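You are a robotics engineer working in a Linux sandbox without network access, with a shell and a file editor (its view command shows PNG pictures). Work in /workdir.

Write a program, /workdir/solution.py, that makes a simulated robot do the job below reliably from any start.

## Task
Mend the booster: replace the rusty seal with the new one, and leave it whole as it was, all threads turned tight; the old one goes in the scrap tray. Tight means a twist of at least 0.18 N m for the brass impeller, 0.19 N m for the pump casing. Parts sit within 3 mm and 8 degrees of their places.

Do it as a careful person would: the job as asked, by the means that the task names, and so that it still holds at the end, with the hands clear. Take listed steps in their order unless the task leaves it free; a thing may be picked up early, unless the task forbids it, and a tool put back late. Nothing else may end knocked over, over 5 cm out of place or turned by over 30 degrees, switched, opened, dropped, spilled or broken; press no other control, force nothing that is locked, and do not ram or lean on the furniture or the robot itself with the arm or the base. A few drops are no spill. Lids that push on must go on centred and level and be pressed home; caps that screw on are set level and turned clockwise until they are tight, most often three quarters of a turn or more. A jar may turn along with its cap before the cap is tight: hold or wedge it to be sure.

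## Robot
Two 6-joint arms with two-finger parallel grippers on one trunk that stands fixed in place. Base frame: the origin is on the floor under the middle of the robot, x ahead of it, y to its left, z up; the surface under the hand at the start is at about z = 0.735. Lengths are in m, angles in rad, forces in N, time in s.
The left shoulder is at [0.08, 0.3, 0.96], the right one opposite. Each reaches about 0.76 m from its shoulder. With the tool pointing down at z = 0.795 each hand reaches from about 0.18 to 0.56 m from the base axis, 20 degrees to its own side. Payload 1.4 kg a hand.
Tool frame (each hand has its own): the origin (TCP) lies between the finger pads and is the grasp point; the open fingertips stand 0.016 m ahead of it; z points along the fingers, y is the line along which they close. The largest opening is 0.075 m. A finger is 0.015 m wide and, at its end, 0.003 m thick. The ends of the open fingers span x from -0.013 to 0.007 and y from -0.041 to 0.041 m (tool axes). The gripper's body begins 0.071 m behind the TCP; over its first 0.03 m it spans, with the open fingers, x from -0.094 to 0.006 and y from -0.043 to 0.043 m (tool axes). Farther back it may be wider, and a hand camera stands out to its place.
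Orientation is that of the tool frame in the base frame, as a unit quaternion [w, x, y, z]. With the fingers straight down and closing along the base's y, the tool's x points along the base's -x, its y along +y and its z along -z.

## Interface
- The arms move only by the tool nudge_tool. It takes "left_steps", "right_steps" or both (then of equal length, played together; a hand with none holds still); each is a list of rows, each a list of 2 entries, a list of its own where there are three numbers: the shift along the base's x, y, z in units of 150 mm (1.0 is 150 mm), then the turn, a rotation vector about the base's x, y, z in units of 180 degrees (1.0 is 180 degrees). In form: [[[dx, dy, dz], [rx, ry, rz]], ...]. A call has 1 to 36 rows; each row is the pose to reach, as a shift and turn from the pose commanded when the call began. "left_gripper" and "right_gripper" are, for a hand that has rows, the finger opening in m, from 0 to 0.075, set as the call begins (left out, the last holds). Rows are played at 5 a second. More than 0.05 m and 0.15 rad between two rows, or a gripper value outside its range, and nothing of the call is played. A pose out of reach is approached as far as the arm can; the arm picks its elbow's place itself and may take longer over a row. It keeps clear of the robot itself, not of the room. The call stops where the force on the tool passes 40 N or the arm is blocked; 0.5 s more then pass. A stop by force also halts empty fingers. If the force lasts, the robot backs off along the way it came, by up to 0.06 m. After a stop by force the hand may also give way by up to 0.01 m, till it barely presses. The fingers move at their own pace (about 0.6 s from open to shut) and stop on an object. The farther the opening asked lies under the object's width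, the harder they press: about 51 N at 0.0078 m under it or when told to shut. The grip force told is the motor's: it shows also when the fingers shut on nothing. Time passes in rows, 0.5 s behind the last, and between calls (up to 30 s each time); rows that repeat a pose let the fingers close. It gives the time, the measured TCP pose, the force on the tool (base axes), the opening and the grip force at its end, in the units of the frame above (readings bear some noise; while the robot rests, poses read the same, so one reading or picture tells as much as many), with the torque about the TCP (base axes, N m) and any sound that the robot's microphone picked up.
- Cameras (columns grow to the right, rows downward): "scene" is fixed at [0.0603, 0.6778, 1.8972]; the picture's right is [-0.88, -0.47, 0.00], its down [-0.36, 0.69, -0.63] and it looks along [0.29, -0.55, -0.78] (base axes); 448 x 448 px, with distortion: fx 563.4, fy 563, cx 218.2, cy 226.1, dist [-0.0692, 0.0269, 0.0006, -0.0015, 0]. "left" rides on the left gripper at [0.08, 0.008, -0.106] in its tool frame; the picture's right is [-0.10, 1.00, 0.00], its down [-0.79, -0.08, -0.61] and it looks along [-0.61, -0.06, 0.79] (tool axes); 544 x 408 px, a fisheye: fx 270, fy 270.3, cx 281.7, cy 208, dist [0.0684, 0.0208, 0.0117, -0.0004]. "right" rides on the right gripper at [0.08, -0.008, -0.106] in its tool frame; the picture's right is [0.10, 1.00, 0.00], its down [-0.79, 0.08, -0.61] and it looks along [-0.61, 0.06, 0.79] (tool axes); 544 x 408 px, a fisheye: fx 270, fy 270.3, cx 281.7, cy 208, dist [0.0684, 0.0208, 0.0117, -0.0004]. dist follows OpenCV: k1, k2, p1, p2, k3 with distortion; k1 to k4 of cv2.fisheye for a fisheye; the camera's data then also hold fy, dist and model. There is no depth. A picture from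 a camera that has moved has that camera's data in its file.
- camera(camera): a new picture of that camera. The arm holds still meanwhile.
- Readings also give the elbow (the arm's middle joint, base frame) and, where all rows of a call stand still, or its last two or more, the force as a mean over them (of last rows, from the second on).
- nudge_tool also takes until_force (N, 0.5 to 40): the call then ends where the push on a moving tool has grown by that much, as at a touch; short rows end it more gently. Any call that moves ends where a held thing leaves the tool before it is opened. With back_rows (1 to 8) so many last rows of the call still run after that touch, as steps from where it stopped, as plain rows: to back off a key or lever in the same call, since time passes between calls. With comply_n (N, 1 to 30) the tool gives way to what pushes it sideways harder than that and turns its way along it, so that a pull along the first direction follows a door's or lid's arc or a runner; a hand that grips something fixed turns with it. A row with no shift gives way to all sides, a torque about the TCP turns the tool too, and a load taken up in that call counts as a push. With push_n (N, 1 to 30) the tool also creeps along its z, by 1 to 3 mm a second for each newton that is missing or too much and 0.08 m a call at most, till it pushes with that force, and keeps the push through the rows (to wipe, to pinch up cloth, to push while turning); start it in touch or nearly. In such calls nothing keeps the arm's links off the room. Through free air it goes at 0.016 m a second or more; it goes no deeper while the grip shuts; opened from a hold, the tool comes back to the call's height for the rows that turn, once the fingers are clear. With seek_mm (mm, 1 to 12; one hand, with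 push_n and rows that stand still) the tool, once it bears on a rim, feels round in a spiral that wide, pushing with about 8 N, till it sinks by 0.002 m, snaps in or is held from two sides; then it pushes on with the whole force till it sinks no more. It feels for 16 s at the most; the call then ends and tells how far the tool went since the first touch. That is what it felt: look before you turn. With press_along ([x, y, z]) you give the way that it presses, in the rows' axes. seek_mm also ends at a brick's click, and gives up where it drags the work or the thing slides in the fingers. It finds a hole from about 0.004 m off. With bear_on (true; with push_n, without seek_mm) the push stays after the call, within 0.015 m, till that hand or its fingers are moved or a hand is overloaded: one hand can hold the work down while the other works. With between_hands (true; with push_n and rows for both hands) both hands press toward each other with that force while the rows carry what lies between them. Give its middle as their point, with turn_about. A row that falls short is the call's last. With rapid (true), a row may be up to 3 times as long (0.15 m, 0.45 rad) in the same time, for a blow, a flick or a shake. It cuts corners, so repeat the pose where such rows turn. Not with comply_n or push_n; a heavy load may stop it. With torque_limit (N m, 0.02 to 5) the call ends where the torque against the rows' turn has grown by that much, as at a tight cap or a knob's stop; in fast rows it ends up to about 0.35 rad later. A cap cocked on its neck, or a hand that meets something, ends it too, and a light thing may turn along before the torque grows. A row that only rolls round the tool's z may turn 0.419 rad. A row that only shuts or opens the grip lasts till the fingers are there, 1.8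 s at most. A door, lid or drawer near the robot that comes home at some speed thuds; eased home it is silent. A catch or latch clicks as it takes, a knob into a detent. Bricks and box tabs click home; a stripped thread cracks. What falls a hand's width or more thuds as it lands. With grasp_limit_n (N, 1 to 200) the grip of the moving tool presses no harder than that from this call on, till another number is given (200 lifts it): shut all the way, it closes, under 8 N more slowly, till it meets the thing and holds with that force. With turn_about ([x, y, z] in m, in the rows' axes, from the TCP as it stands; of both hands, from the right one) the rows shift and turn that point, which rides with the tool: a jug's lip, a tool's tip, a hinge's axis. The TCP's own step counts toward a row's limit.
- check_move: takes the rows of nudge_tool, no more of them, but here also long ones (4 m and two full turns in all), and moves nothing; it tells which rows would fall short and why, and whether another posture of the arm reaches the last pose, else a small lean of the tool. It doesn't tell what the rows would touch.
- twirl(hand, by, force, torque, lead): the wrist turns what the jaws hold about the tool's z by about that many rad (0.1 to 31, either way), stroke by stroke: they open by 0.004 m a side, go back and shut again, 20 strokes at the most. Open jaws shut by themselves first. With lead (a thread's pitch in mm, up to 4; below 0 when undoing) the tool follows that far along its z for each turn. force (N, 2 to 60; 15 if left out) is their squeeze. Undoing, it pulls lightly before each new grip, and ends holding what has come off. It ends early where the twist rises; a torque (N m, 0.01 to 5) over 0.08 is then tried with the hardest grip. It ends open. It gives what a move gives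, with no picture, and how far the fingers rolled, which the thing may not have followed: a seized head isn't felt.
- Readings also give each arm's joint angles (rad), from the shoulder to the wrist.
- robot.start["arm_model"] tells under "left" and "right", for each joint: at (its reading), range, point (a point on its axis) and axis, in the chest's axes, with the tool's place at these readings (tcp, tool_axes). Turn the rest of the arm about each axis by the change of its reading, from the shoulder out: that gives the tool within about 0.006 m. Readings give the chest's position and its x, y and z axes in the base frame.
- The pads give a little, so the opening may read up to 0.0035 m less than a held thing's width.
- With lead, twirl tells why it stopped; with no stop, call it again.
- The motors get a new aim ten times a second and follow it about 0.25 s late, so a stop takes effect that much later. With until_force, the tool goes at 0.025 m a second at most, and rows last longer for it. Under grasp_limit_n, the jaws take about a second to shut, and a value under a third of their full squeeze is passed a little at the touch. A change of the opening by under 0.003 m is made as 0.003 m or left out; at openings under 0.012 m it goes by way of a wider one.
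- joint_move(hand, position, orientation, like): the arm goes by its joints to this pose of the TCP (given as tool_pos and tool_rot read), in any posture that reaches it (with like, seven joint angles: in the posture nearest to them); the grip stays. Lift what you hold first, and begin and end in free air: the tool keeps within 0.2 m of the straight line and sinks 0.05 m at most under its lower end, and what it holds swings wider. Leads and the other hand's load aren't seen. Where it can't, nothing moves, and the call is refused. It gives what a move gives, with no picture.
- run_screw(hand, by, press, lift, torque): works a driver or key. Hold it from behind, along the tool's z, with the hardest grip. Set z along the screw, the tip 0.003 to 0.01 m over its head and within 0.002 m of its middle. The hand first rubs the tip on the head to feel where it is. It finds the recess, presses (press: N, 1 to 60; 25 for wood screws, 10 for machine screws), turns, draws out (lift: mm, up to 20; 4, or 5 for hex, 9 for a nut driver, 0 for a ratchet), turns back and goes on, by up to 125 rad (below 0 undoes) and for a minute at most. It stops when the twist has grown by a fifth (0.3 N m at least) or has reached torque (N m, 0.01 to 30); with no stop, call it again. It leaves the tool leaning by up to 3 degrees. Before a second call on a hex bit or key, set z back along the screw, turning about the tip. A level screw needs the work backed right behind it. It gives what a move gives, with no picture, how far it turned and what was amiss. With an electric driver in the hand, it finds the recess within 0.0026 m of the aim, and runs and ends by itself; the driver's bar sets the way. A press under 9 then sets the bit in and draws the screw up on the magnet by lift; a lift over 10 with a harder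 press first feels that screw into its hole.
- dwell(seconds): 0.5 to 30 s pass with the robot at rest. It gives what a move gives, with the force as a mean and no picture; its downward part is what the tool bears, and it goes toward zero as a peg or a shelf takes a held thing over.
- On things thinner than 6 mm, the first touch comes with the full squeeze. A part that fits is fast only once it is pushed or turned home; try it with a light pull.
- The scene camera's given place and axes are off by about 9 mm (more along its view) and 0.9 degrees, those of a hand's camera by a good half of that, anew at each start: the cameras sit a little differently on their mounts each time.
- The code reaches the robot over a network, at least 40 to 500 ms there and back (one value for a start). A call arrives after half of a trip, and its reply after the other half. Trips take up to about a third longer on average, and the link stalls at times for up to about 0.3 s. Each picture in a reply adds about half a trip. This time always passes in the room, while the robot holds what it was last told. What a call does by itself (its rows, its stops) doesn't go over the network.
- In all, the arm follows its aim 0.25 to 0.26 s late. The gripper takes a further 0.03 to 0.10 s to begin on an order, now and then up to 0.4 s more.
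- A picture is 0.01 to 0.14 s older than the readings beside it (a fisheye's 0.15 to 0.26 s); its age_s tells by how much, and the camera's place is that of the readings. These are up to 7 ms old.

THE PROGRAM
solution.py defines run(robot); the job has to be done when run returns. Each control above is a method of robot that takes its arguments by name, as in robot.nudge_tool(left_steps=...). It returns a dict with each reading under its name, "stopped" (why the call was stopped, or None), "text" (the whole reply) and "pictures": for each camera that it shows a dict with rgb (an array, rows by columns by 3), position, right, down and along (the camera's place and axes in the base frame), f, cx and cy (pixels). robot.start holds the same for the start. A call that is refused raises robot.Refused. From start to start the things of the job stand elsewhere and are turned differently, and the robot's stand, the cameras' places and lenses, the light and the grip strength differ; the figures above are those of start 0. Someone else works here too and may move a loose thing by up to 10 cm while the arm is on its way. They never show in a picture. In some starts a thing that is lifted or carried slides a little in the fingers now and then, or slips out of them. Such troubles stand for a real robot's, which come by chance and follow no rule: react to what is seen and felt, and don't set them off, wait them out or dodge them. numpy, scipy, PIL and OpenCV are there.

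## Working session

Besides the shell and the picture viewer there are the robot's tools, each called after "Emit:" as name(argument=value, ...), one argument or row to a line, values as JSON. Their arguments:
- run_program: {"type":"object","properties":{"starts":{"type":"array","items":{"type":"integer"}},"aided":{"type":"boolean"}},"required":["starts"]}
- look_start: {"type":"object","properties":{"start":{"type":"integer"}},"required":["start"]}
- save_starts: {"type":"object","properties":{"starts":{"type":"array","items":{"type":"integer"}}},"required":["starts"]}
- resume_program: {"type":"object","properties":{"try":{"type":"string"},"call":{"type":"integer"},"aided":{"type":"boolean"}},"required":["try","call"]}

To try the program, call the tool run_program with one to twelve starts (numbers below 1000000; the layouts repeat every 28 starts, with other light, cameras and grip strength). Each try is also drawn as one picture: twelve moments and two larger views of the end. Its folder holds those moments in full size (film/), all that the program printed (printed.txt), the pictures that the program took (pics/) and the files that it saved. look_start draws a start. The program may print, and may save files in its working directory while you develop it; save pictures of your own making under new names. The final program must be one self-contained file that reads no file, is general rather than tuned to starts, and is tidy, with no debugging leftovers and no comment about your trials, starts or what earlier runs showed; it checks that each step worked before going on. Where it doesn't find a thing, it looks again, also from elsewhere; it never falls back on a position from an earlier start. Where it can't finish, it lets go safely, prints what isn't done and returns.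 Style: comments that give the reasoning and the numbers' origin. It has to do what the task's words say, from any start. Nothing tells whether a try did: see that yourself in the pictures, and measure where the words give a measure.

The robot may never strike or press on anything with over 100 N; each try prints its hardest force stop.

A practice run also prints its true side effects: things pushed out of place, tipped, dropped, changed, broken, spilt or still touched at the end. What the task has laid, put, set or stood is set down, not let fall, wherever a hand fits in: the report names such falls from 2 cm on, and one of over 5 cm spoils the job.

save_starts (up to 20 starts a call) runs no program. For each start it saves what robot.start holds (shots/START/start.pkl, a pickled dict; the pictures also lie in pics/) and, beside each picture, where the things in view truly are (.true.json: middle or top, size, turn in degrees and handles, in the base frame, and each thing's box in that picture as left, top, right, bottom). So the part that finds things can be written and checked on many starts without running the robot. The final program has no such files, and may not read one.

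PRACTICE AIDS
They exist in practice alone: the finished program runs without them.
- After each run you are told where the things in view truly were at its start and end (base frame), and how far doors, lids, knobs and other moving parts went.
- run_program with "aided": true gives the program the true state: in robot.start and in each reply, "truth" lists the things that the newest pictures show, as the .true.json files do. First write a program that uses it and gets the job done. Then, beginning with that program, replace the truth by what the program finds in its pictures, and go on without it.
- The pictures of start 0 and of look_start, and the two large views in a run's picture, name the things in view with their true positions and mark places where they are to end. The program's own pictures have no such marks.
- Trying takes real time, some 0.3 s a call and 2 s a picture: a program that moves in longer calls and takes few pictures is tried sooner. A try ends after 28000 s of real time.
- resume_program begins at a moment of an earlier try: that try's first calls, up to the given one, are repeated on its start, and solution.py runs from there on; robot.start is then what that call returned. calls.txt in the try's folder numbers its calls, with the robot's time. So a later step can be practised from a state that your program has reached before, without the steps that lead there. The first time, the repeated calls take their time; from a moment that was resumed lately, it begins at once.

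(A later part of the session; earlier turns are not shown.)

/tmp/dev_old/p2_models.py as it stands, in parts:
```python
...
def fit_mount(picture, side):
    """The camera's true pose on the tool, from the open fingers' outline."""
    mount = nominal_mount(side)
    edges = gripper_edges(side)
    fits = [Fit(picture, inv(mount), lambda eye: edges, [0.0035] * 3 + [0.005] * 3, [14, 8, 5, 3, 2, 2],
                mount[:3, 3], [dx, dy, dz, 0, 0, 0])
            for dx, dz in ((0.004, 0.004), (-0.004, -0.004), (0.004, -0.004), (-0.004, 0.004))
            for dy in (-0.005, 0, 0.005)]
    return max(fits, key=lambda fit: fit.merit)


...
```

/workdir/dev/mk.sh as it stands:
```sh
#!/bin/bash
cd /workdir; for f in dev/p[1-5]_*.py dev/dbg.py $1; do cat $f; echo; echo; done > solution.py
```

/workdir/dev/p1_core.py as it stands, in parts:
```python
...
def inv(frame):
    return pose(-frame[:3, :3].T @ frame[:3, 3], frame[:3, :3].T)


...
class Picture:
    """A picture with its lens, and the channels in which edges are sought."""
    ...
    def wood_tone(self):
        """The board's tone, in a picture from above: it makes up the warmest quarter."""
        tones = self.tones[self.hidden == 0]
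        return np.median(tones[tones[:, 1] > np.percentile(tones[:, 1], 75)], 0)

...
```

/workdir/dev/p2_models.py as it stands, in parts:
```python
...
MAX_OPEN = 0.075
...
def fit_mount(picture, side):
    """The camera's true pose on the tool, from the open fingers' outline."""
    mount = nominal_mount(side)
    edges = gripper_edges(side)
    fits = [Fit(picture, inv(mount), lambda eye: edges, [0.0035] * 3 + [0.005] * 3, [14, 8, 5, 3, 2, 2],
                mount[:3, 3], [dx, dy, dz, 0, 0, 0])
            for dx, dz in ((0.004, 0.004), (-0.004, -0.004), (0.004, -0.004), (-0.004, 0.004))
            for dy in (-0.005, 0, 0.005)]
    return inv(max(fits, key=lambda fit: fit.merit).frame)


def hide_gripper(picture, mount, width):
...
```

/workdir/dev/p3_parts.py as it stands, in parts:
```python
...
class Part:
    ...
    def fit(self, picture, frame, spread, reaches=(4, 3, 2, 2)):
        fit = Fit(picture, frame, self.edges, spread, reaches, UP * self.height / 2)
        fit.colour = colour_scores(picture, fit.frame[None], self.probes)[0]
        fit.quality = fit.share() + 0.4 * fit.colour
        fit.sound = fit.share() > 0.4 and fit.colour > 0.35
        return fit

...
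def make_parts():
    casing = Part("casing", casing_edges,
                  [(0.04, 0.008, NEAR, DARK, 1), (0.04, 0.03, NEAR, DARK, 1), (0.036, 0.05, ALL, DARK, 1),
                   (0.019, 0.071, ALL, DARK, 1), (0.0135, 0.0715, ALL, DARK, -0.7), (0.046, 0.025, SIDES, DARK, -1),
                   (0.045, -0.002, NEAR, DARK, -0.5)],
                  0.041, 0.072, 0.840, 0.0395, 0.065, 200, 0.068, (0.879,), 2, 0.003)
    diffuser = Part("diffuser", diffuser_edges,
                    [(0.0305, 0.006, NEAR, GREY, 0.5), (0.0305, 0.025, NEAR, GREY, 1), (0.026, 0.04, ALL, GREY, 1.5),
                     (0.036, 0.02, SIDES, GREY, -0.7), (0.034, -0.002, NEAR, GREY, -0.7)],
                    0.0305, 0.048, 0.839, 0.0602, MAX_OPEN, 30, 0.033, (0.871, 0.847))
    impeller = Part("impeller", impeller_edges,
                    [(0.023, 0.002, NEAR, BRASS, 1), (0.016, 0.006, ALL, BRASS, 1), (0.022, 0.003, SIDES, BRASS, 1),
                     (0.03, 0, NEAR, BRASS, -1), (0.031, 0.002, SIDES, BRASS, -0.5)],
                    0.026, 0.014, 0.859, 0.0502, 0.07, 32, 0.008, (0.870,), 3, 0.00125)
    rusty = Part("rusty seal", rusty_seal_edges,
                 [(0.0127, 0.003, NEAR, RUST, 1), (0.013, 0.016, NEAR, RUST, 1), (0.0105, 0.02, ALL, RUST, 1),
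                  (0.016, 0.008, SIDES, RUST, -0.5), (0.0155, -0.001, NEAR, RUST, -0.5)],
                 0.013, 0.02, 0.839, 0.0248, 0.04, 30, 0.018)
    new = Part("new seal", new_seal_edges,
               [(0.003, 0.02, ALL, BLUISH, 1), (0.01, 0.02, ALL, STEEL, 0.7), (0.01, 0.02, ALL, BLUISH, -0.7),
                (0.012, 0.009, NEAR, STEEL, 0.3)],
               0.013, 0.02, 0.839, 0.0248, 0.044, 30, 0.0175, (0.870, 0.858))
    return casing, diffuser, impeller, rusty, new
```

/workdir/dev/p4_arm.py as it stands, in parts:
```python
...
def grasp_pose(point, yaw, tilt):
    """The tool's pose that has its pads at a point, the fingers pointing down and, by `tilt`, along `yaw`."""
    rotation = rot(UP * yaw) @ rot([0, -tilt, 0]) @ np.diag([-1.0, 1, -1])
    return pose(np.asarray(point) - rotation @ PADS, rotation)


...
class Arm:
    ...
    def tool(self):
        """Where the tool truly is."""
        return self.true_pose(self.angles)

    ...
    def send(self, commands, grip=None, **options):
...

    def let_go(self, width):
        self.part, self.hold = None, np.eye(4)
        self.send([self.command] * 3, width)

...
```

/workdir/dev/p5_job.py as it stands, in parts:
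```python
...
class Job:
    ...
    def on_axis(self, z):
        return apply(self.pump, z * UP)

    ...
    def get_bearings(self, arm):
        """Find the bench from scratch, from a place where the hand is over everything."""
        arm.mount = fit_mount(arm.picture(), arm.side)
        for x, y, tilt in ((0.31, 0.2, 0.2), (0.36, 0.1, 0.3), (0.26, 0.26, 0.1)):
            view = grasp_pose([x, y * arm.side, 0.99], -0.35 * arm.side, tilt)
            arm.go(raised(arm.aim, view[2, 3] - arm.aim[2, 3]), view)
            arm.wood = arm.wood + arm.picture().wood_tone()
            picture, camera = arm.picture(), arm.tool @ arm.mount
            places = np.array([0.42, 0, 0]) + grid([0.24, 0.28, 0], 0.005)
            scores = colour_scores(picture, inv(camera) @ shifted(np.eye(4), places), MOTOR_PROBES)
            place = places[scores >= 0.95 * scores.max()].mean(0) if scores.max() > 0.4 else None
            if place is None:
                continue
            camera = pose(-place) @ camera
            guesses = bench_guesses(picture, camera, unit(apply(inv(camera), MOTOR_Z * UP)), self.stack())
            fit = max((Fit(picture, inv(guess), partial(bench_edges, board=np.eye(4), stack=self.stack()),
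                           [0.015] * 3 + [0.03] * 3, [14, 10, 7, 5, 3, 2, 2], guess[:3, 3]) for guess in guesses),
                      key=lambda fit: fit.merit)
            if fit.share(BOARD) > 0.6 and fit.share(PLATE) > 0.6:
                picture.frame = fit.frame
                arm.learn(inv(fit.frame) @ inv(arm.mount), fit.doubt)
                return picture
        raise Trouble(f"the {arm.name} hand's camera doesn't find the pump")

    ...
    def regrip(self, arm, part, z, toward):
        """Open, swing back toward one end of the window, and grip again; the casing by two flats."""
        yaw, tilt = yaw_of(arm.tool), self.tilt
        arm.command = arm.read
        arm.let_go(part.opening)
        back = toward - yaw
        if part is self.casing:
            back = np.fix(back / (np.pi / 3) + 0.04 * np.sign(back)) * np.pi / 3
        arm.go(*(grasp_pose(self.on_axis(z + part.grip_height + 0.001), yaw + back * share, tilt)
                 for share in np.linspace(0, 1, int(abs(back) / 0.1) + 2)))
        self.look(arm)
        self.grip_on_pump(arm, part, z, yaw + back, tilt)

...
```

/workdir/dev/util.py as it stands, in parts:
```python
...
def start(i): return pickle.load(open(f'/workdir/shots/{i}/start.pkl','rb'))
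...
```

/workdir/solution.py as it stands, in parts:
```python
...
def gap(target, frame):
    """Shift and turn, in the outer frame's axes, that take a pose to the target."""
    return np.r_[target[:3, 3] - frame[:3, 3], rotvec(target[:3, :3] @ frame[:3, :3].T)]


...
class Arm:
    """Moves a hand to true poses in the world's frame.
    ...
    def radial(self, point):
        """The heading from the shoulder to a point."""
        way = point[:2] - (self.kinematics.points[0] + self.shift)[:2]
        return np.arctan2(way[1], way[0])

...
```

```bash
cd /workdir; python - <<'E'
s=open('dev/p5_job.py').read()
s=s.replace("""        arm.mount = fit_mount(arm.picture(), arm.side)
        for x, y, tilt in""","""        mounts = [fit_mount(Picture(self.robot.start["pictures"][arm.name]), arm.side)]
        for x, y, tilt in""")
s=s.replace("""            arm.wood = arm.wood + arm.picture().wood_tone()
            picture, camera = arm.picture(), arm.tool @ arm.mount
""","""            picture = Picture(self.robot.camera(camera=arm.name)["pictures"][arm.name])
            mounts.append(fit_mount(picture, arm.side))
            arm.mount = inv(max(mounts, key=lambda fit: fit.merit).frame)
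            hide_gripper(picture, arm.mount, arm.width)
            arm.wood = picture.wood_tone()
            picture.tones -= arm.wood
            camera = arm.tool @ arm.mount
""")
s=s.replace("""        arm.command = arm.read
        arm.let_go(part.opening)
        back""","""        arm.relax()
        arm.let_go(part.opening)
        back""")
s=s.replace("""                        arm.command = arm.read
                        return""","""                        arm.relax()
                        return""")
s=s.replace("grasp_pose(self.on_axis(z + part.grip_height + 0.001), yaw + back * share, tilt)","grasp_pose(self.on_axis(z + part.grip_height + 0.003), yaw + back * share, tilt)")
open('dev/p5_job.py','w').write(s)
s=open('dev/p2_models.py').read()
s=s.replace("""    return inv(max(fits, key=lambda fit: fit.merit).frame)""","""    return max(fits, key=lambda fit: fit.merit)""")
s=s.replace('''"""The camera's true pose on the tool, from the open fingers' outline."""''','''"""Fit the open fingers' outline, which tells the camera's true pose on the tool."""''')
open('dev/p2_models.py','w').write(s)
s=open('dev/p3_parts.py').read()
s=s.replace("0.0395, 0.065, 200","0.0395, MAX_OPEN, 200")
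open('dev/p3_parts.py','w').write(s)
s=open('dev/p4_arm.py').read()
s=s.replace("""    def let_go(self, width):""","""    def relax(self):
        \"\"\"Take the strain out of the arm, so that it doesn't spring away when the fingers open.\"\"\"
        self.send([self.read] * 2)

    def let_go(self, width):""")
open('dev/p4_arm.py','w').write(s)
E
dev/mk.sh
```

```text
(no output)
```

Emit:
run_program(
  starts=[1,2,3,4],
  aided=true,
)

```text
start 1: the program ran to its end; ended at 739 s after 394 calls; force stops 0; side effects: none; picture: runs/021_start1/film.png
truly, at the start (base frame, m): new seal middle [0.38, 0.07, 0.757], turned -12.0 degrees; pump casing middle [0.432, -0.05, 0.876], turned -90.0 degrees; scrap tray top [0.502, -0.305, 0.751], turned -90.0 degrees; scrap tray middle [0.502, -0.305, 0.759], turned -90.0 degrees; booster pump body middle [0.439, -0.05, 0.808], turned -90.0 degrees; seal repair kit board middle [0.432, -0.05, 0.757], turned -90.0 degrees; seal repair leaflet middle [0.784, -0.137, 0.868], turned -74.0 degrees
truly, at the end (base frame, m): new seal middle [0.432, -0.05, 0.849], turned -14.0 degrees; white diffuser middle [0.352, -0.328, 0.771], turned -129.0 degrees; brass impeller middle [0.432, -0.41, 0.754], turned -54.0 degrees; pump casing middle [0.371, -0.209, 0.783], turned -73.0 degrees; rusty seal middle [0.503, -0.303, 0.761], turned -125.0 degrees; scrap tray top [0.502, -0.305, 0.751], turned -90.0 degrees; scrap tray middle [0.502, -0.305, 0.759], turned -90.0 degrees; booster pump body middle [0.439, -0.05, 0.808], turned -90.0 degrees; seal repair kit board middle [0.432, -0.05, 0.757], turned -90.0 degrees; seal repair leaflet middle [0.784, -0.137, 0.868], turned -74.0 degrees
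Not done: the impeller can't be gripped
calls 394 pics 57 t 738.7 cpu 11

start 2: the program ran to its end; ended at 467 s after 192 calls; force stops 0; side effects: bp impeller is still touched; picture: runs/021_start2/film.png
truly, at the start (base frame, m): new seal middle [0.281, 0.214, 0.757], turned 151.0 degrees; brass impeller middle [0.382, 0.05, 0.866], turned -90.0 degrees; pump casing middle [0.382, 0.05, 0.876], turned -90.0 degrees; scrap tray top [0.452, -0.205, 0.751], turned -90.0 degrees; scrap tray middle [0.452, -0.205, 0.759], turned -90.0 degrees; booster pump body middle [0.389, 0.05, 0.808], turned -90.0 degrees; seal repair kit board middle [0.382, 0.05, 0.757], turned -90.0 degrees; seal repair leaflet middle [0.743, 0.107, 0.868], turned -86.0 degrees
truly, at the end (base frame, m): new seal middle [0.281, 0.214, 0.757], turned 151.0 degrees; white diffuser middle [0.363, 0.309, 0.771], turned -48.0 degrees; brass impeller middle [0.276, 0.365, 0.789], turned -2.0 degrees; pump casing middle [0.422, 0.21, 0.783], turned -46.0 degrees; rusty seal middle [0.382, 0.05, 0.849], turned -90.0 degrees; scrap tray top [0.452, -0.205, 0.751], turned -90.0 degrees; scrap tray middle [0.452, -0.205, 0.759], turned -90.0 degrees; booster pump body middle [0.389, 0.05, 0.808], turned -90.0 degrees; seal repair kit board middle [0.382, 0.05, 0.757], turned -90.0 degrees
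Not done: something is in the way under the impeller
calls 192 pics 29 t 467.2 cpu 7

start 3: the program ran to its end; ended at 757 s after 391 calls; force stops 0; side effects: none; picture: runs/021_start3/film.png
truly, at the start (base frame, m): new seal middle [0.416, 0.284, 0.757], turned -114.0 degrees; pump casing middle [0.432, 0.05, 0.876], turned -90.0 degrees; scrap tray middle [0.502, -0.205, 0.759], turned -90.0 degrees; booster pump body middle [0.439, 0.05, 0.808], turned -90.0 degrees; seal repair kit board middle [0.432, 0.05, 0.757], turned -90.0 degrees
truly, at the end (base frame, m): new seal middle [0.432, 0.05, 0.849], turned -145.0 degrees; white diffuser middle [0.492, 0.329, 0.771], turned -51.0 degrees; brass impeller middle [0.333, 0.309, 0.754], turned -19.0 degrees; pump casing middle [0.497, 0.211, 0.783], turned -41.0 degrees; rusty seal middle [0.509, -0.2, 0.761], turned -121.0 degrees; scrap tray top [0.502, -0.205, 0.751], turned -90.0 degrees; booster pump body middle [0.439, 0.05, 0.808], turned -90.0 degrees; seal repair kit board middle [0.432, 0.05, 0.757], turned -90.0 degrees; scrap tray middle [0.502, -0.205, 0.759], turned -90.0 degrees
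Not done: the impeller can't be gripped
calls 391 pics 57 t 757.3 cpu 11

start 4: the program ran to its end; ended at 656 s after 269 calls; force stops 0; side effects: bp seal is still touched; picture: runs/021_start4/film.png
truly, at the start (base frame, m): new seal middle [0.303, 0.211, 0.757], turned -132.0 degrees; pump casing middle [0.432, 0.0, 0.876], turned -90.0 degrees; scrap tray top [0.502, -0.255, 0.751], turned -90.0 degrees; scrap tray middle [0.502, -0.255, 0.759], turned -90.0 degrees; booster pump body middle [0.439, 0.0, 0.808], turned -90.0 degrees; seal repair kit board middle [0.432, 0.0, 0.757], turned -90.0 degrees; seal repair leaflet middle [0.778, -0.093, 0.868], turned -74.0 degrees
truly, at the end (base frame, m): new seal middle [0.299, 0.213, 0.767], turned -132.0 degrees; white diffuser middle [0.358, -0.277, 0.771], turned -124.0 degrees; brass impeller middle [0.433, -0.36, 0.754], turned -59.0 degrees; pump casing middle [0.374, -0.158, 0.783], turned -65.0 degrees; rusty seal middle [0.508, -0.252, 0.761], turned -125.0 degrees; scrap tray top [0.502, -0.255, 0.751], turned -90.0 degrees; booster pump body middle [0.439, 0.0, 0.808], turned -90.0 degrees; seal repair kit board middle [0.432, 0.0, 0.757], turned -90.0 degrees; scrap tray middle [0.502, -0.255, 0.759], turned -90.0 degrees
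Not done: the left arm was stopped on its way: left hand out of reach, approached as far as the arm can
calls 269 pics 42 t 655.9 cpu 8
```

```bash
cd /workdir; grep -n "take_off impeller" runs/021_start1/log.txt; awk '/take_off impeller/{f=1} f' runs/021_start1/log.txt | cut -c1-235 | head -135
```

```text
60: 112  225.8 == take_off impeller
 112  225.8 == take_off impeller
 115  231.2   look r [1.1 -2.9 909.9] y-32 sh 0.89/228 sur [0.2 -0.2 0.7] [-1.0 0.2 -0.4] pump [0.4 0.0] [0.2]
 115  231.2   on_pump impeller sh 0.63 c 0.93 [1.2 -0.2 858.4] [1.7 -1.0] err [1.4 -0.3 -0.6] ttilt 0 tyaw -90.0
 118  240.5   settle 3 [0.5 0.1 -0.6] [0.2 0.0 0.2]
 121  243.5   lower False to 872.3 lag [4.8] [1.3 1.6 38.7] [-1.2 -0.2 27.6] [1.0 1.4 23.5]
 123  249.6   settle 2 [-0.8 -0.8 -1.1] [0.1 -0.1 -0.3]
 124  252.1   grip True w 0.0513 pads-place [-0.2 -1.1 8.4]
 125  257.4   swing [131.7] made [131.8] lag [0.1] T -0.03 F [-4.5, -2.2, 0.0] w 0.051 err [-1.9 -0.3 -0.5] ttilt 0 tyaw 42.0
 129  265.6   look r [1.6 -0.1 871.2] y-32 sh 0.90/229 sur [0.4 0.7 -0.6] [-0.0 0.1 -0.1] pump [0.7 0.8] [0.3]
 132  274.9   settle 3 [-0.7 -0.0 -2.4] [0.1 -0.0 -0.2]
 133  277.7   grip True w 0.0501 pads-place [0.0 -0.9 10.0]
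 134  283.1   swing [131.8] made [131.7] lag [0.1] T -0.02 F [-2.5, 0.3, 0.1] w 0.0501 err [-1.3 0.3 -0.6] ttilt 0 tyaw 174.0
 138  291.1   look r [1.2 0.6 872.6] y-31 sh 0.87/229 sur [0.8 -0.1 0.6] [0.1 -0.0 0.2] pump [1.2 1.2] [0.4]
 139  294.3   settle 1 [0.2 -0.6 -1.3] [-0.2 -0.2 -0.1]
 140  296.9   grip True w 0.0513 pads-place [-1.4 0.2 7.5]
 141  302.6   swing [132.0] made [132.1] lag [0.3] T 0.03 F [2.8, 1.2, 1.2] w 0.0513 err [-0.1 0.4 0.5] ttilt 0 tyaw -54.0
 145  310.8   look r [1.3 0.8 872.8] y-32 sh 0.90/228 sur [-0.1 0.7 -0.2] [-0.1 0.1 -0.2] pump [1.0 1.6] [0.3]
 148  320.1   settle 3 [-0.7 -0.9 -0.2] [-0.1 0.4 0.0]
 149  322.7   grip True w 0.051 pads-place [-0.6 -0.2 8.3]
 150  327.9   swing [131.7] made [131.6] lag [-0.1] T -0.06 F [-4.9, -1.8, -0.8] w 0.0507 err [-0.4 1.0 -1.1] ttilt 0 tyaw 79.0
 154  335.9   look r [1.6 1.5 873.0] y-32 sh 0.89/227 sur [-0.1 0.4 -0.1] [-0.0 -0.1 0.0] pump [0.9 2.0] [0.3]
 155  339.1   settle 1 [1.1 -0.0 -0.0] [0.4 -0.0 0.1]
 156  341.9   grip True w 0.0507 pads-place [-1.0 -0.4 8.5]
 157  347.4   swing [131.9] made [131.4] lag [-0.4] T -0.09 F [-2.3, -2.8, 0.5] w 0.0501 err [-1.0 0.8 -0.2] ttilt 0 tyaw -153.0
 161  355.4   look r [1.0 2.2 873.1] y-32 sh 0.91/230 sur [-0.2 0.4 -0.1] [-0.0 -0.0 0.0] pump [0.8 2.4] [0.2]
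 164  364.6   settle 3 [0.3 1.4 2.6] [-0.1 -0.2 0.1]
 165  367.4   grip True w 0.0513 pads-place [-0.0 -0.6 7.9]
 166  372.9   swing [131.9] made [132.3] lag [0.4] T -0.07 F [-4.0, -1.3, 0.9] w 0.0513 err [-0.7 1.7 -1.3] ttilt 0 tyaw -20.0
 170  381.1   look r [0.8 2.3 875.1] y-32 sh 0.88/230 sur [0.4 0.3 0.2] [-0.1 0.1 -0.1] pump [0.8 2.7] [0.3]
 173  390.3   settle 3 [0.4 0.2 1.1] [0.1 -0.1 0.1]
 174  393.1   grip True w 0.0504 pads-place [-0.5 -0.7 6.8]
 175  398.6   swing [132.1] made [132.4] lag [0.0] T -0.06 F [-3.2, -1.9, -1.5] w 0.0501 err [-0.5 1.6 -0.6] ttilt 0 tyaw 113.0
 179  406.8   look r [0.6 3.5 874.1] y-32 sh 0.93/230 sur [-0.4 0.7 -0.6] [-0.1 -0.1 -0.0] pump [0.9 3.1] [0.2]
 182  416.0   settle 3 [-1.0 -0.6 -1.1] [-0.1 0.0 -0.1]
 183  418.6   grip True w 0.051 pads-place [0.9 -1.1 9.5]
 184  424.0   swing [131.8] made [132.1] lag [0.3] T -0.02 F [0.6, 1.8, -0.1] w 0.051 err [-0.9 3.2 -1.0] ttilt 0 tyaw -116.0
 186  426.8   free False [-0.1]
 190  435.1   look r [1.7 3.3 874.9] y-32 sh 0.88/227 sur [-0.2 0.3 0.2] [0.1 -0.0 0.1] pump [1.0 3.3] [0.2]
 193  444.3   settle 3 [-0.2 1.5 -0.2] [0.1 -0.0 0.2]
 194  447.1   grip True w 0.051 pads-place [0.6 -0.9 8.8]
 195  452.7   swing [132.1] made [132.2] lag [-0.0] T -0.02 F [-6.9, -0.5, -0.4] w 0.051 err [-0.5 3.5 -1.2] ttilt 1 tyaw 17.0
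 196  454.3   free True [8.0]
 196  454.3   == lift_out right
 198  459.2     look r [-0.1 -1.9 889.1] y35 sh 0.93/246 sur [-0.1 -2.7 0.1] [0.3 0.3 0.4] pump [0.4 2.3] [0.1] | LOAD [-1.8 -2.4 880.6] [2.0 0.0] sh 0.78 c 0.76 hold [3.2 0.5 13.9] err [0.5 2.6 0.6] ttilt 1 tyaw -48.0
 198  459.2   spot [0.0 -360.0 755.0] [29.7]
 198  459.2   == put_down right  
 201  465.6     look r [-2.2 -357.7 786.6] y30 sh 0.55/245 sur [-0.4 1.6 1.9] [0.9 -0.6 -0.1] pump [0.4 2.3] [0.1] | LOAD [-3.4 -358.0 778.2] [-1.0 -0.6] sh 0.91 c 0.75 hold [2.9 0.3 13.9] err [0.5 -0.0 0.2] ttilt 1 tyaw -53.0
 208  472.8     lower False to 748.6 lag [6.3] [-3.6 2.4 21.1] [0.2 -0.0 17.9] [2.3 -1.7 15.2] [2.1 -0.5 11.0] [0.1 -0.0 5.8] [-0.3 -0.5 3.5] [0.1 0.0 3.3]
 210  476.5 == take_off rusty seal
 213  482.9   look r [0.8 -0.2 901.0] y34 sh 0.95/259 sur [-0.6 -1.4 -1.4] [-0.9 0.6 0.1] pump [0.4 1.0] [0.1]
 215  484.1   look r [0.9 -0.6 896.7] y34 sh 0.95/253 sur [0.9 -0.9 -0.3] [0.1 -0.1 0.1] pump [0.4 0.3] [0.0]
 215  484.1   on_pump rusty seal sh 0.61 c 0.85 [1.3 1.5 838.4] [-0.1 -0.4] err [1.3 1.4 -0.6] ttilt 0 tyaw -90.0
 221  490.6   lower True to 862.3 lag [2.5] [1.8 0.2 36.2] [-0.2 0.0 29.4] [-0.7 0.2 21.9] [0.6 1.5 13.2] [-0.5 0.3 5.6] [0.2 0.3 -0.2]
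 222  493.4   grip True w 0.0252 pads-place [-0.3 -0.4 16.8]
 222  493.4   == lift_out right
 224  498.2     look r [-1.5 -2.0 896.1] y34 sh 0.96/265 sur [0.3 -1.3 -0.5] [0.1 0.0 -0.0] pump [0.5 -0.4] [0.0] | LOAD [-2.4 -2.4 880.3] [-0.7 -0.3] sh 0.64 c 0.79 hold [5.9 0.2 20.7] err [-0.5 -1.4 1.3] ttilt 1 tyaw -90.0
 227  502.8   look r [72.3 -250.5 902.3] y0 sh 0.98/153 sur [-1.1 1.9 2.0] [0.7 -0.3 0.1] pump [0.5 -0.4] [0.0] | LOAD [71.4 -250.2 886.4] [0.1 -0.4] sh 0.59 c 0.92 hold [5.8 0.1 20.9] err [0.4 -2.2 1.4] ttilt 1 tyaw -124.0
 227  502.8   tray True [ 0.069  -0.2548  0.747 ] [0.502, -0.305, 0.759]
 227  502.8   == put_down right  
 229  504.9     look r [72.1 -255.2 798.3] y-0 sh 0.98/87 sur [0.9 -0.4 -0.9] [-0.1 -0.0 -0.1] pump [0.5 -0.4] [0.0] | LOAD [71.8 -254.9 782.1] [-0.9 0.1] sh 0.64 c 0.81 hold [5.3 0.1 21.4] err [0.6 -1.9 0.1] ttilt 1 tyaw -124.0
 237  513.2     lower False to 749.0 lag [7.3] [0.6 -0.3 27.8] [-1.9 0.1 21.7] [-1.9 0.1 16.0] [-0.1 0.1 11.6] [1.0 0.3 7.9] [1.7 -0.1 3.6] [2.8 -0.6 2.6] [2.8 0.3 2.1]
 239  516.5 == put_on new seal
 239  516.5   == pick new seal
 239  516.5     plan_pick left [-36.1 27.0]
 243  525.1     look l [-52.7 123.7 906.9] y-36 sh 0.95/340 sur [0.4 1.2 -0.0] [0.8 0.3 0.2] pump [0.5 -0.4] [0.0]
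 243  525.1     standing new seal True sh 0.55 c 0.87 [-52.3 121.1 747.7] [-0.0] err [-0.3 1.1 0.7] ttilt 0 tyaw -12.0
 245  527.1     look l [-50.5 120.2 796.5] y-36 sh 0.85/279 sur [1.2 1.4 -1.2] [-0.2 -0.3 0.0] pump [0.5 -0.4] [0.0]
 245  527.1     standing new seal True sh 0.64 c 0.93 [-52.5 120.8 747.0] [-0.0] err [-0.5 0.8 0.0] ttilt 0 tyaw -12.0
 247  533.4     settle 2 [1.3 -0.4 1.7] [-0.3 -0.4 -0.3]
 252  538.4     lower True to 769.9 lag [3.4] [0.4 -0.2 21.2] [1.0 -0.6 16.0] [0.4 0.0 8.5] [0.4 -0.6 1.7] [-0.2 0.5 0.1]
 253  541.2     grip True w 0.0252 pads-place [-0.8 1.1 16.4]
 253  541.2   == insert left
 256  547.0     look l [0.4 2.4 900.2] y-43 sh 0.95/270 sur [-0.8 -1.4 -1.7] [0.2 0.2 -0.2] pump [0.2 0.3] [0.1] | LOAD [1.0 1.6 883.6] [0.2 -0.3] sh 0.62 c 0.97 hold [4.6 -0.2 22.2] err [0.1 0.6 0.6] ttilt 0 tyaw -19.0
 259  556.5     settle 3 [1.2 -1.6 2.5] [-0.5 -0.3 0.1]
 261  558.5     lower True to 876.0 lag [-1.6] [0.5 0.0 2.2] [0.4 -0.3 0.2]
 262  558.5     look l [-0.3 0.9 892.5] y-43 sh 0.95/268 sur [-0.3 0.2 -0.3] [0.1 -0.1 -0.1] pump [0.2 0.6] [0.1] | LOAD [0.3 0.2 876.0] [-0.2 0.1] sh 0.63 c 0.95 hold [4.7 -0.2 22.1] err [0.3 0.2 0.0] ttilt 1 tyaw -19.0
 273  569.7     lower True to 866.0 lag [0.9] [-0.0 0.6 7.5] [0.9 -0.7 7.7] [0.9 -0.7 7.7] [1.2 -0.3 8.1] [-0.7 -0.0 5.6] [-0.4 0.5 4.4] [0.2 -1.4 4.5] [0.0 0.3 1.2] [0.6 -0.2 0.5]
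 274  570.7     lower True to 864.0 lag [0.6] [0.0 0.8 -0.3]
 275  570.7     look l [-1.5 1.3 880.4] y-43 sh 0.94/268 sur [-1.1 -0.9 0.2] [-0.1 -0.0 -0.0] pump [0.0 0.9] [0.1] | LOAD [-0.6 0.2 863.7] [-0.1 0.4] sh 0.68 c 0.96 hold [4.4 -0.2 22.5] err [0.4 0.3 0.7] ttilt 1 tyaw -19.0
 283  579.0     lower True to 854.0 lag [1.7] [-0.6 -0.7 9.6] [-0.6 -0.7 9.6] [0.6 0.4 7.1] [-0.1 -0.4 7.3] [0.4 -0.1 6.9] [0.2 -0.2 5.1] [-0.1 -0.4 3.9] [-0.2 0.0 0.8]
 290  586.2     lower False to 835.0 lag [7.1] [-0.3 -0.1 17.7] [-0.3 -0.8 14.9] [-1.0 -0.8 12.3] [-0.5 -0.6 9.1] [-0.1 -0.9 5.6] [-0.3 -0.9 4.4] [-0.2 -0.9 4.2]
 291  586.2     look l [-0.3 1.1 856.1] y-43 sh 0.94/225 sur [0.8 0.1 0.2] [0.2 0.1 0.0] pump [-0.0 0.8] [0.1] | LOAD [-2.1 2.7 841.1] [0.2 -0.9] sh 0.45 c 0.50 hold [7.0 -0.2 19.3] err [-3.1 2.5 2.1] ttilt 1 tyaw -19.0
 294  590.0   look l [-0.3 1.5 882.4] y-43 sh 0.94/262 sur [-0.0 0.1 -0.1] [-0.0 0.0 0.0] pump [0.2 0.8] [0.1]
 294  590.0   on_pump new seal sh 0.42 c 0.50 [-1.3 1.6 840.3] [-0.3 0.9] err [-1.3 1.8 1.3] ttilt 0 tyaw -14.0
 294  590.0 == put_on impeller
 294  590.0   == pick impeller
 294  590.0     plan_pick right [29.8 27.0]
 298  598.3     look r [-2.7 -359.0 908.4] y29 sh 0.80/285 sur [-2.0 1.9 1.5] [0.2 -0.2 -0.1] pump [0.2 0.8] [0.1]
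 298  598.3     standing impeller True sh 0.85 c 1.00 [-0.8 -361.5 748.3] [-0.0] err [-0.8 -1.5 1.3] ttilt 0 tyaw -54.0
 300  600.3     look r [3.2 -362.2 790.1] y29 sh 0.55/235 sur [1.4 0.4 -1.1] [-0.2 -0.1 -0.0] pump [0.2 0.8] [0.1]
 300  600.3     standing impeller True sh 0.76 c 0.96 [-0.0 -360.6 746.6] [-0.0] err [-0.0 -0.6 -0.4] ttilt 0 tyaw -54.0
 302  606.6     settle 2 [0.6 -0.0 0.1] [0.1 0.1 -0.2]
 307  611.6     lower False to 759.9 lag [8.5] [1.1 0.1 27.9] [1.0 0.6 20.9] [-0.5 0.6 13.5] [0.0 -0.8 6.1] [0.1 -0.5 5.7]
 308  613.5     plan_pick right [29.6 27.0]
 310  615.3     look r [-4.9 -360.3 902.3] y30 sh 0.78/278 sur [-2.1 -0.9 0.8] [0.1 0.1 0.0] pump [0.2 0.8] [0.1]
 310  615.3     standing impeller True sh 0.85 c 1.00 [-1.1 -361.4 748.3] [-0.0] err [-1.1 -1.4 1.3] ttilt 0 tyaw -54.0
 312  617.4     look r [1.0 -362.3 790.7] y29 sh 0.54/235 sur [1.5 -0.4 -0.7] [-0.1 -0.1 -0.2] pump [0.2 0.8] [0.1]
 312  617.4     standing impeller True sh 0.79 c 0.96 [-0.5 -360.8 747.0] [-0.0] err [-0.5 -0.8 0.0] ttilt 0 tyaw -54.0
 314  623.6     settle 2 [-0.2 -0.1 0.4] [0.0 -0.2 0.1]
 319  628.7     lower False to 760.3 lag [8.5] [2.0 -0.9 26.8] [1.1 -0.9 18.4] [-0.1 -0.0 11.0] [-0.4 -0.2 5.4] [-0.1 0.4 5.2]
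 320  630.5     plan_pick right [29.5 27.0]
 322  632.4     look r [-4.9 -359.6 903.1] y29 sh 0.79/279 sur [-1.6 0.2 0.6] [0.1 0.0 0.1] pump [0.2 0.8] [0.1]
 322  632.4     standing impeller True sh 0.84 c 1.00 [-1.0 -361.5 748.1] [-0.0] err [-1.0 -1.5 1.1] ttilt 0 tyaw -54.0
 324  634.4     look r [3.6 -362.6 791.4] y30 sh 0.56/235 sur [1.8 0.5 -0.8] [-0.1 -0.1 -0.1] pump [0.2 0.8] [0.1]
 324  634.4     standing impeller True sh 0.82 c 0.97 [-0.0 -360.7 746.3] [-0.0] err [-0.0 -0.7 -0.7] ttilt 0 tyaw -54.0
 326  640.7     settle 2 [-1.0 -0.1 -1.4] [-0.0 0.2 0.3]
 331  645.7     lower False to 759.7 lag [8.6] [2.9 -0.4 28.8] [-0.1 0.2 20.4] [0.4 0.7 13.8] [-0.7 0.7 7.0] [-0.2 0.2 5.4]
 332  647.5     plan_pick right [29.5 27.0]
 334  649.4     look r [-3.4 -358.9 901.6] y30 sh 0.77/276 sur [-1.8 -1.3 0.8] [0.1 0.2 -0.2] pump [0.2 0.8] [0.1]
 334  649.4     standing impeller True sh 0.87 c 1.00 [-1.1 -361.6 748.5] [-0.0] err [-1.1 -1.6 1.5] ttilt 0 tyaw -54.0
 336  651.4     look r [4.0 -360.6 791.5] y30 sh 0.56/235 sur [1.6 0.8 -0.7] [-0.0 -0.2 0.0] pump [0.2 0.8] [0.1]
 336  651.4     standing impeller True sh 0.78 c 1.00 [-0.3 -360.9 746.9] [-0.0] err [-0.3 -0.9 -0.1] ttilt 0 tyaw -54.0
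 338  657.6     settle 2 [0.0 -0.5 1.0] [-0.1 -0.1 0.0]
 343  662.7     lower False to 760.2 lag [7.7] [2.3 -0.1 26.2] [0.6 0.1 19.3] [-0.5 0.3 13.5] [-0.3 -0.5 5.9] [0.4 0.1 5.4]
 344  664.5     plan_pick right [29.4 27.0]
 346  666.4     look r [-4.0 -359.5 902.4] y30 sh 0.78/276 sur [-2.0 -1.3 0.6] [-0.0 0.1 0.0] pump [0.2 0.8] [0.1]
 346  666.4     standing impeller True sh 0.85 c 1.00 [-1.1 -361.4 748.2] [-0.0] err [-1.1 -1.4 1.2] ttilt 0 tyaw -54.0
 348  668.4     look r [1.2 -360.1 789.2] y29 sh 0.53/234 sur [1.6 1.1 -0.3] [-0.0 -0.1 0.1] pump [0.2 0.8] [0.1]
 348  668.4     standing impeller True sh 0.84 c 0.98 [-0.7 -360.7 746.9] [-0.0] err [-0.7 -0.7 -0.1] ttilt 0 tyaw -54.0
 350  674.7     settle 2 [-0.8 1.0 -1.3] [0.1 0.3 -0.2]
 355  679.7     lower False to 760.2 lag [7.3] [1.4 -0.2 27.9] [-1.1 0.6 19.7] [-0.3 1.2 13.0] [-0.4 0.6 6.0] [0.2 -1.0 5.0]
 356  681.5     plan_pick right [29.4 27.0]
 358  683.4     look r [-5.0 -358.6 899.2] y29 sh 0.78/274 sur [-1.3 -0.0 0.3] [-0.1 0.1 -0.1] pump [0.2 0.8] [0.1]
 358  683.4     standing impeller True sh 0.88 c 1.00 [-1.0 -361.3 748.1] [-0.0] err [-1.0 -1.3 1.1] ttilt 0 tyaw -54.0
 360  685.5     look r [2.0 -361.2 790.2] y29 sh 0.55/235 sur [1.4 1.2 -0.5] [0.0 -0.1 0.2] pump [0.2 0.8] [0.1]
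 360  685.5     standing impeller True sh 0.76 c 0.99 [-0.4 -360.8 746.7] [-0.0] err [-0.4 -0.8 -0.3] ttilt 0 tyaw -54.0
 363  694.8     settle 3 [2.5 -0.8 -1.1] [-0.0 -0.1 -0.1]
 368  699.9     lower False to 760.0 lag [7.4] [-1.6 0.8 26.5] [0.7 0.4 18.6] [3.1 -1.7 12.6] [-0.1 0.1 5.5] [0.2 0.1 5.2]
 369  701.7     plan_pick right [29.4 27.0]
 371  703.5     look r [-5.0 -359.4 903.0] y29 sh 0.79/277 sur [-1.7 -1.1 0.4] [-0.0 0.1 -0.2] pump [0.2 0.8] [0.1]
 371  703.5     standing impeller True sh 0.86 c 1.00 [-1.0 -361.3 748.1] [-0.0] err [-1.0 -1.3 1.1] ttilt 0 tyaw -54.0
 373  705.5     look r [-0.1 -361.0 789.9] y29 sh 0.54/234 sur [1.1 0.2 -0.2] [0.1 -0.1 -0.0] pump [0.2 0.8] [0.1]
 373  705.5     standing impeller True sh 0.84 c 0.99 [-0.8 -360.8 747.1] [-0.0] err [-0.8 -0.8 0.1] ttilt 0 tyaw -54.0
 376  714.9     settle 3 [-0.9 -1.2 -1.0] [-0.1 0.1 0.3]
 381  719.9     lower False to 760.4 lag [7.4] [1.8 -0.5 28.4] [0.5 -0.1 21.0] [-0.8 0.5 13.3] [-0.9 -0.1 5.6] [-0.2 -0.2 4.7]
```

```bash
cd /workdir; tail -9 runs/021_start2/log.txt | cut -c1-250; echo; tail -16 runs/021_start4/log.txt | cut -c1-250
```

```text
 186  454.2   free True [7.9]
 186  454.2   == lift_out left
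 188  459.1     look l [-5.3 2.2 885.7] y-41 sh 0.90/235 sur [-2.2 -1.3 -1.3] [-0.0 0.2 -0.6] pump [0.1 1.0] [0.2] | LOAD [2.1 -4.8 875.2] [-4.9 4.3] sh 0.56 c 0.95 hold [-6.5 -0.4 20.9] err [6.5 -5.2 -3.8] ttilt 1 tyaw -59.0
 188  459.1   spot [-100.0 320.0 755.0] [16.9]
 188  459.1   == put_down left  
 191  465.9     look l [-111.0 318.6 787.5] y17 sh 0.73/131 sur [-2.0 1.3 0.1] [-1.2 -1.1 0.0] pump [0.1 1.0] [0.2] | LOAD [-105.8 320.0 777.5] [4.3 2.0] sh 0.68 c 0.80 hold [-3.5 0.1 18.2] err [0.7 5.3 -4.5] ttilt 6 tyaw -2.0
 192  467.2         REACH left hand out of reach, approached as far as the arm can row 1 (row 1: the arm would meet the robot's body; short by 0.005 m and 0.035 rad)
 192  467.2     lower False to 747.5 lag [0.0] [-5.9 0.0 29.9]
 192  467.2 END

 256  634.3     look l [-131.9 211.4 793.7] y-20 sh 0.66/260 sur [-0.3 -0.8 0.0] [0.1 -0.1 0.2] pump [0.3 -0.9] [0.1]
 256  634.3     standing new seal True sh 0.66 c 0.94 [-129.1 210.8 746.4] [-0.0] err [-0.1 -0.2 -0.6] ttilt 0 tyaw -132.0
 257  636.8         REACH left hand out of reach, approached as far as the arm can row 3 (row 3: the arm would meet the robot's body; short by 0.004 m and 0.0 rad)
 257  636.8     settle 1 [-0.6 -0.4 1.9] [-0.1 0.2 -0.2]
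 258  638.1         REACH left hand out of reach, approached as far as the arm can row 1 (row 1: the arm would meet the robot's body; short by 0.007 m and 0.0 rad)
 258  638.1     lower False to 769.2 lag [0.0] [0.3 0.0 25.3]
 259  639.7     plan_pick left [-20.7 27.0]
 261  641.9     look l [-130.8 213.4 900.8] y-21 sh 0.73/331 sur [0.1 0.8 0.0] [-0.0 0.0 -0.1] pump [0.3 -0.9] [0.1]
 261  641.9     standing new seal True sh 0.51 c 0.93 [-128.8 211.9 746.8] [-0.0] err [0.2 0.9 -0.2] ttilt 0 tyaw -132.0
 263  644.9     look l [-129.4 211.8 792.3] y-21 sh 0.67/259 sur [-0.7 -0.8 -0.7] [0.1 0.1 0.1] pump [0.3 -0.9] [0.1]
 263  644.9     standing new seal True sh 0.67 c 0.87 [-129.2 211.0 746.6] [-0.0] err [-0.2 0.0 -0.4] ttilt 0 tyaw -132.0
 267  651.2     lower True to 769.4 lag [-0.1] [0.3 0.3 20.8] [0.3 0.2 13.4] [-0.4 -0.4 5.8] [0.9 -0.3 0.1]
 268  654.5     grip True w 0.0248 pads-place [0.5 -0.1 17.1]
 268  654.5   == insert left
 269  655.9       REACH left hand out of reach, approached as far as the arm can row 2 (row 2: the arm would meet the robot's body; short by 0.015 m and 0.0 rad)
 269  655.9 END
```

```bash
cd /workdir; cat > /tmp/exp.py <<'E'
def run(robot):
    arm=Arm(robot,'left'); out=[]
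    def chk(ts):
        ch=[gap(t,arm.command) for t in ts]
        return robot.check_move(left_steps=[[(c[:3]/0.15).tolist(),(c[3:]/np.pi).tolist()] for c in ch])
    r=chk([grasp_pose([0.4,0.2,0.9],0,0.47),grasp_pose([0.3,0.2,0.8],0,0.47),grasp_pose([0.25,0.2,0.8],0,0.47)]); print(r)
    r=chk([grasp_pose([0.4,0.2,0.9],0,0.47)]); print(r)
    for y in (0.0,0.1,0.2,0.3,0.42):
      for z in (0.765,0.83,0.92):
        for tilt in (0,0.25,0.47):
          for dy in (-0.7,0,0.7):
            ts=[]
            for x in np.arange(0.42,0.155,-0.01):
                p=np.array([x,y,z]); ts.append(grasp_pose(p,arm.radial(p)+dy,tilt))
            r=chk(ts); out.append((ts,y,z,tilt,dy,{k:v for k,v in r.items() if k not in('pictures','truth')}))
    import pickle; pickle.dump(out,open('out.pkl','wb'))
E
for f in dev/p[1-4]_*.py /tmp/exp.py; do cat $f; echo; done > solution.py
```

```text
(no output)
```

Emit:
run_program(
  starts=[0],
  aided=true,
)

```text
start 0: the program ran to its end; ended at 13 s after 137 calls; force stops 0; side effects: none; picture: runs/022_start0/film.png
truly, at the start (base frame, m): new seal middle [0.398, 0.193, 0.757], turned 146.0 degrees; pump casing middle [0.432, 0.0, 0.876], turned -90.0 degrees; scrap tray top [0.502, -0.255, 0.751], turned -90.0 degrees; scrap tray middle [0.502, -0.255, 0.759], turned -90.0 degrees; booster pump body middle [0.439, 0.0, 0.808], turned -90.0 degrees; seal repair kit board middle [0.432, 0.0, 0.757], turned -90.0 degrees; seal repair leaflet middle [0.744, -0.038, 0.868], turned -91.0 degrees
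truly, at the end (base frame, m): new seal middle [0.398, 0.193, 0.757], turned 146.0 degrees; pump casing middle [0.432, 0.0, 0.876], turned -90.0 degrees; scrap tray top [0.502, -0.255, 0.751], turned -90.0 degrees; scrap tray middle [0.502, -0.255, 0.759], turned -90.0 degrees; booster pump body middle [0.439, 0.0, 0.808], turned -90.0 degrees; seal repair kit board middle [0.432, 0.0, 0.757], turned -90.0 degrees; seal repair leaflet middle [0.744, -0.038, 0.868], turned -91.0 degrees
3: the arm would meet the robot's body; short by 0.047 m and 0.0 rad; no clear posture reaches the last pose from here; it does with the tool turned by [-0.157, 0.192, -0.087] rad about the base axes)", 'left hand would fall short': "row 3 (row 3: the arm would meet the robot's body; short by 0.047 m and 0.0 rad; no clear posture reaches the last pose from here; it does with the tool turned by [-0.157, 0.192, -0.087] rad about the base axes)", 'truth': [{'name': 'new seal', 'centre': [0.398, 0.193, 0.757], 'size': [0.026, 0.026, 0.02], 'yaw': 146.0, 'tilt': 0, 'foot_top_z': [0.747, 0.767]}, {'name': 'pump casing', 'centre': [0.432, 0.0, 0.876], 'size': [0.08, 0.08, 0.072], 'yaw': -90.0, 'tilt': 0, 'foot_top_z': [0.84, 0.912]}, {'name': 'scrap tray', 'top': [0.502, -0.255, 0.751], 'size': [0.104, 0.084], 'yaw': -90.0}, {'name': 'scrap tray', 'centre': [0.502, -0.255, 0.759], 'size': [0.11, 0.09, 0.024], 'yaw': -90.0, 'tilt': 0, 'foot_top_z': [0.747, 0.771]}, {'name': 'booster pump body', 'centre': [0.439, 0.0, 0.808], 'size': [0.13, 0.134, 0.123], 'yaw': -90.0, 'tilt': 0, 'foot_top_z': [0.747, 0.87]}, {'name': 'seal repair kit board', 'centre': [0.432, 0.0, 0.757], 'size': [0.88, 0.33, 0.045], 'yaw': -90.0, 'tilt': 0, 'foot_top_z': [0.735, 0.78]}, {'name': 'seal repair leaflet', 'centre':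 [0.744, -0.038, 0.868], 'size': [0.42, 0.193, 0.265], 'yaw': -91.0, 'tilt': 0, 'foot_top_z': [0.735, 1.0]}], 'pictures': {}}
{'stopped': None, 'text': 'every row is in reach', 'every row is in reach': '', 'truth': [{'name': 'new seal', 'centre': [0.398, 0.193, 0.757], 'size': [0.026, 0.026, 0.02], 'yaw': 146.0, 'tilt': 0, 'foot_top_z': [0.747, 0.767]}, {'name': 'pump casing', 'centre': [0.432, 0.0, 0.876], 'size': [0.08, 0.08, 0.072], 'yaw': -90.0, 'tilt': 0, 'foot_top_z': [0.84, 0.912]}, {'name': 'scrap tray', 'top': [0.502, -0.255, 0.751], 'size': [0.104, 0.084], 'yaw': -90.0}, {'name': 'scrap tray', 'centre': [0.502, -0.255, 0.759], 'size': [0.11, 0.09, 0.024], 'yaw': -90.0, 'tilt': 0, 'foot_top_z': [0.747, 0.771]}, {'name': 'booster pump body', 'centre': [0.439, 0.0, 0.808], 'size': [0.13, 0.134, 0.123], 'yaw': -90.0, 'tilt': 0, 'foot_top_z': [0.747, 0.87]}, {'name': 'seal repair kit board', 'centre': [0.432, 0.0, 0.757], 'size': [0.88, 0.33, 0.045], 'yaw': -90.0, 'tilt': 0, 'foot_top_z': [0.735, 0.78]}, {'name': 'seal repair leaflet', 'centre': [0.744, -0.038, 0.868], 'size': [0.42, 0.193, 0.265], 'yaw': -91.0, 'tilt': 0, 'foot_top_z': [0.735, 1.0]}], 'pictures': {}}
```

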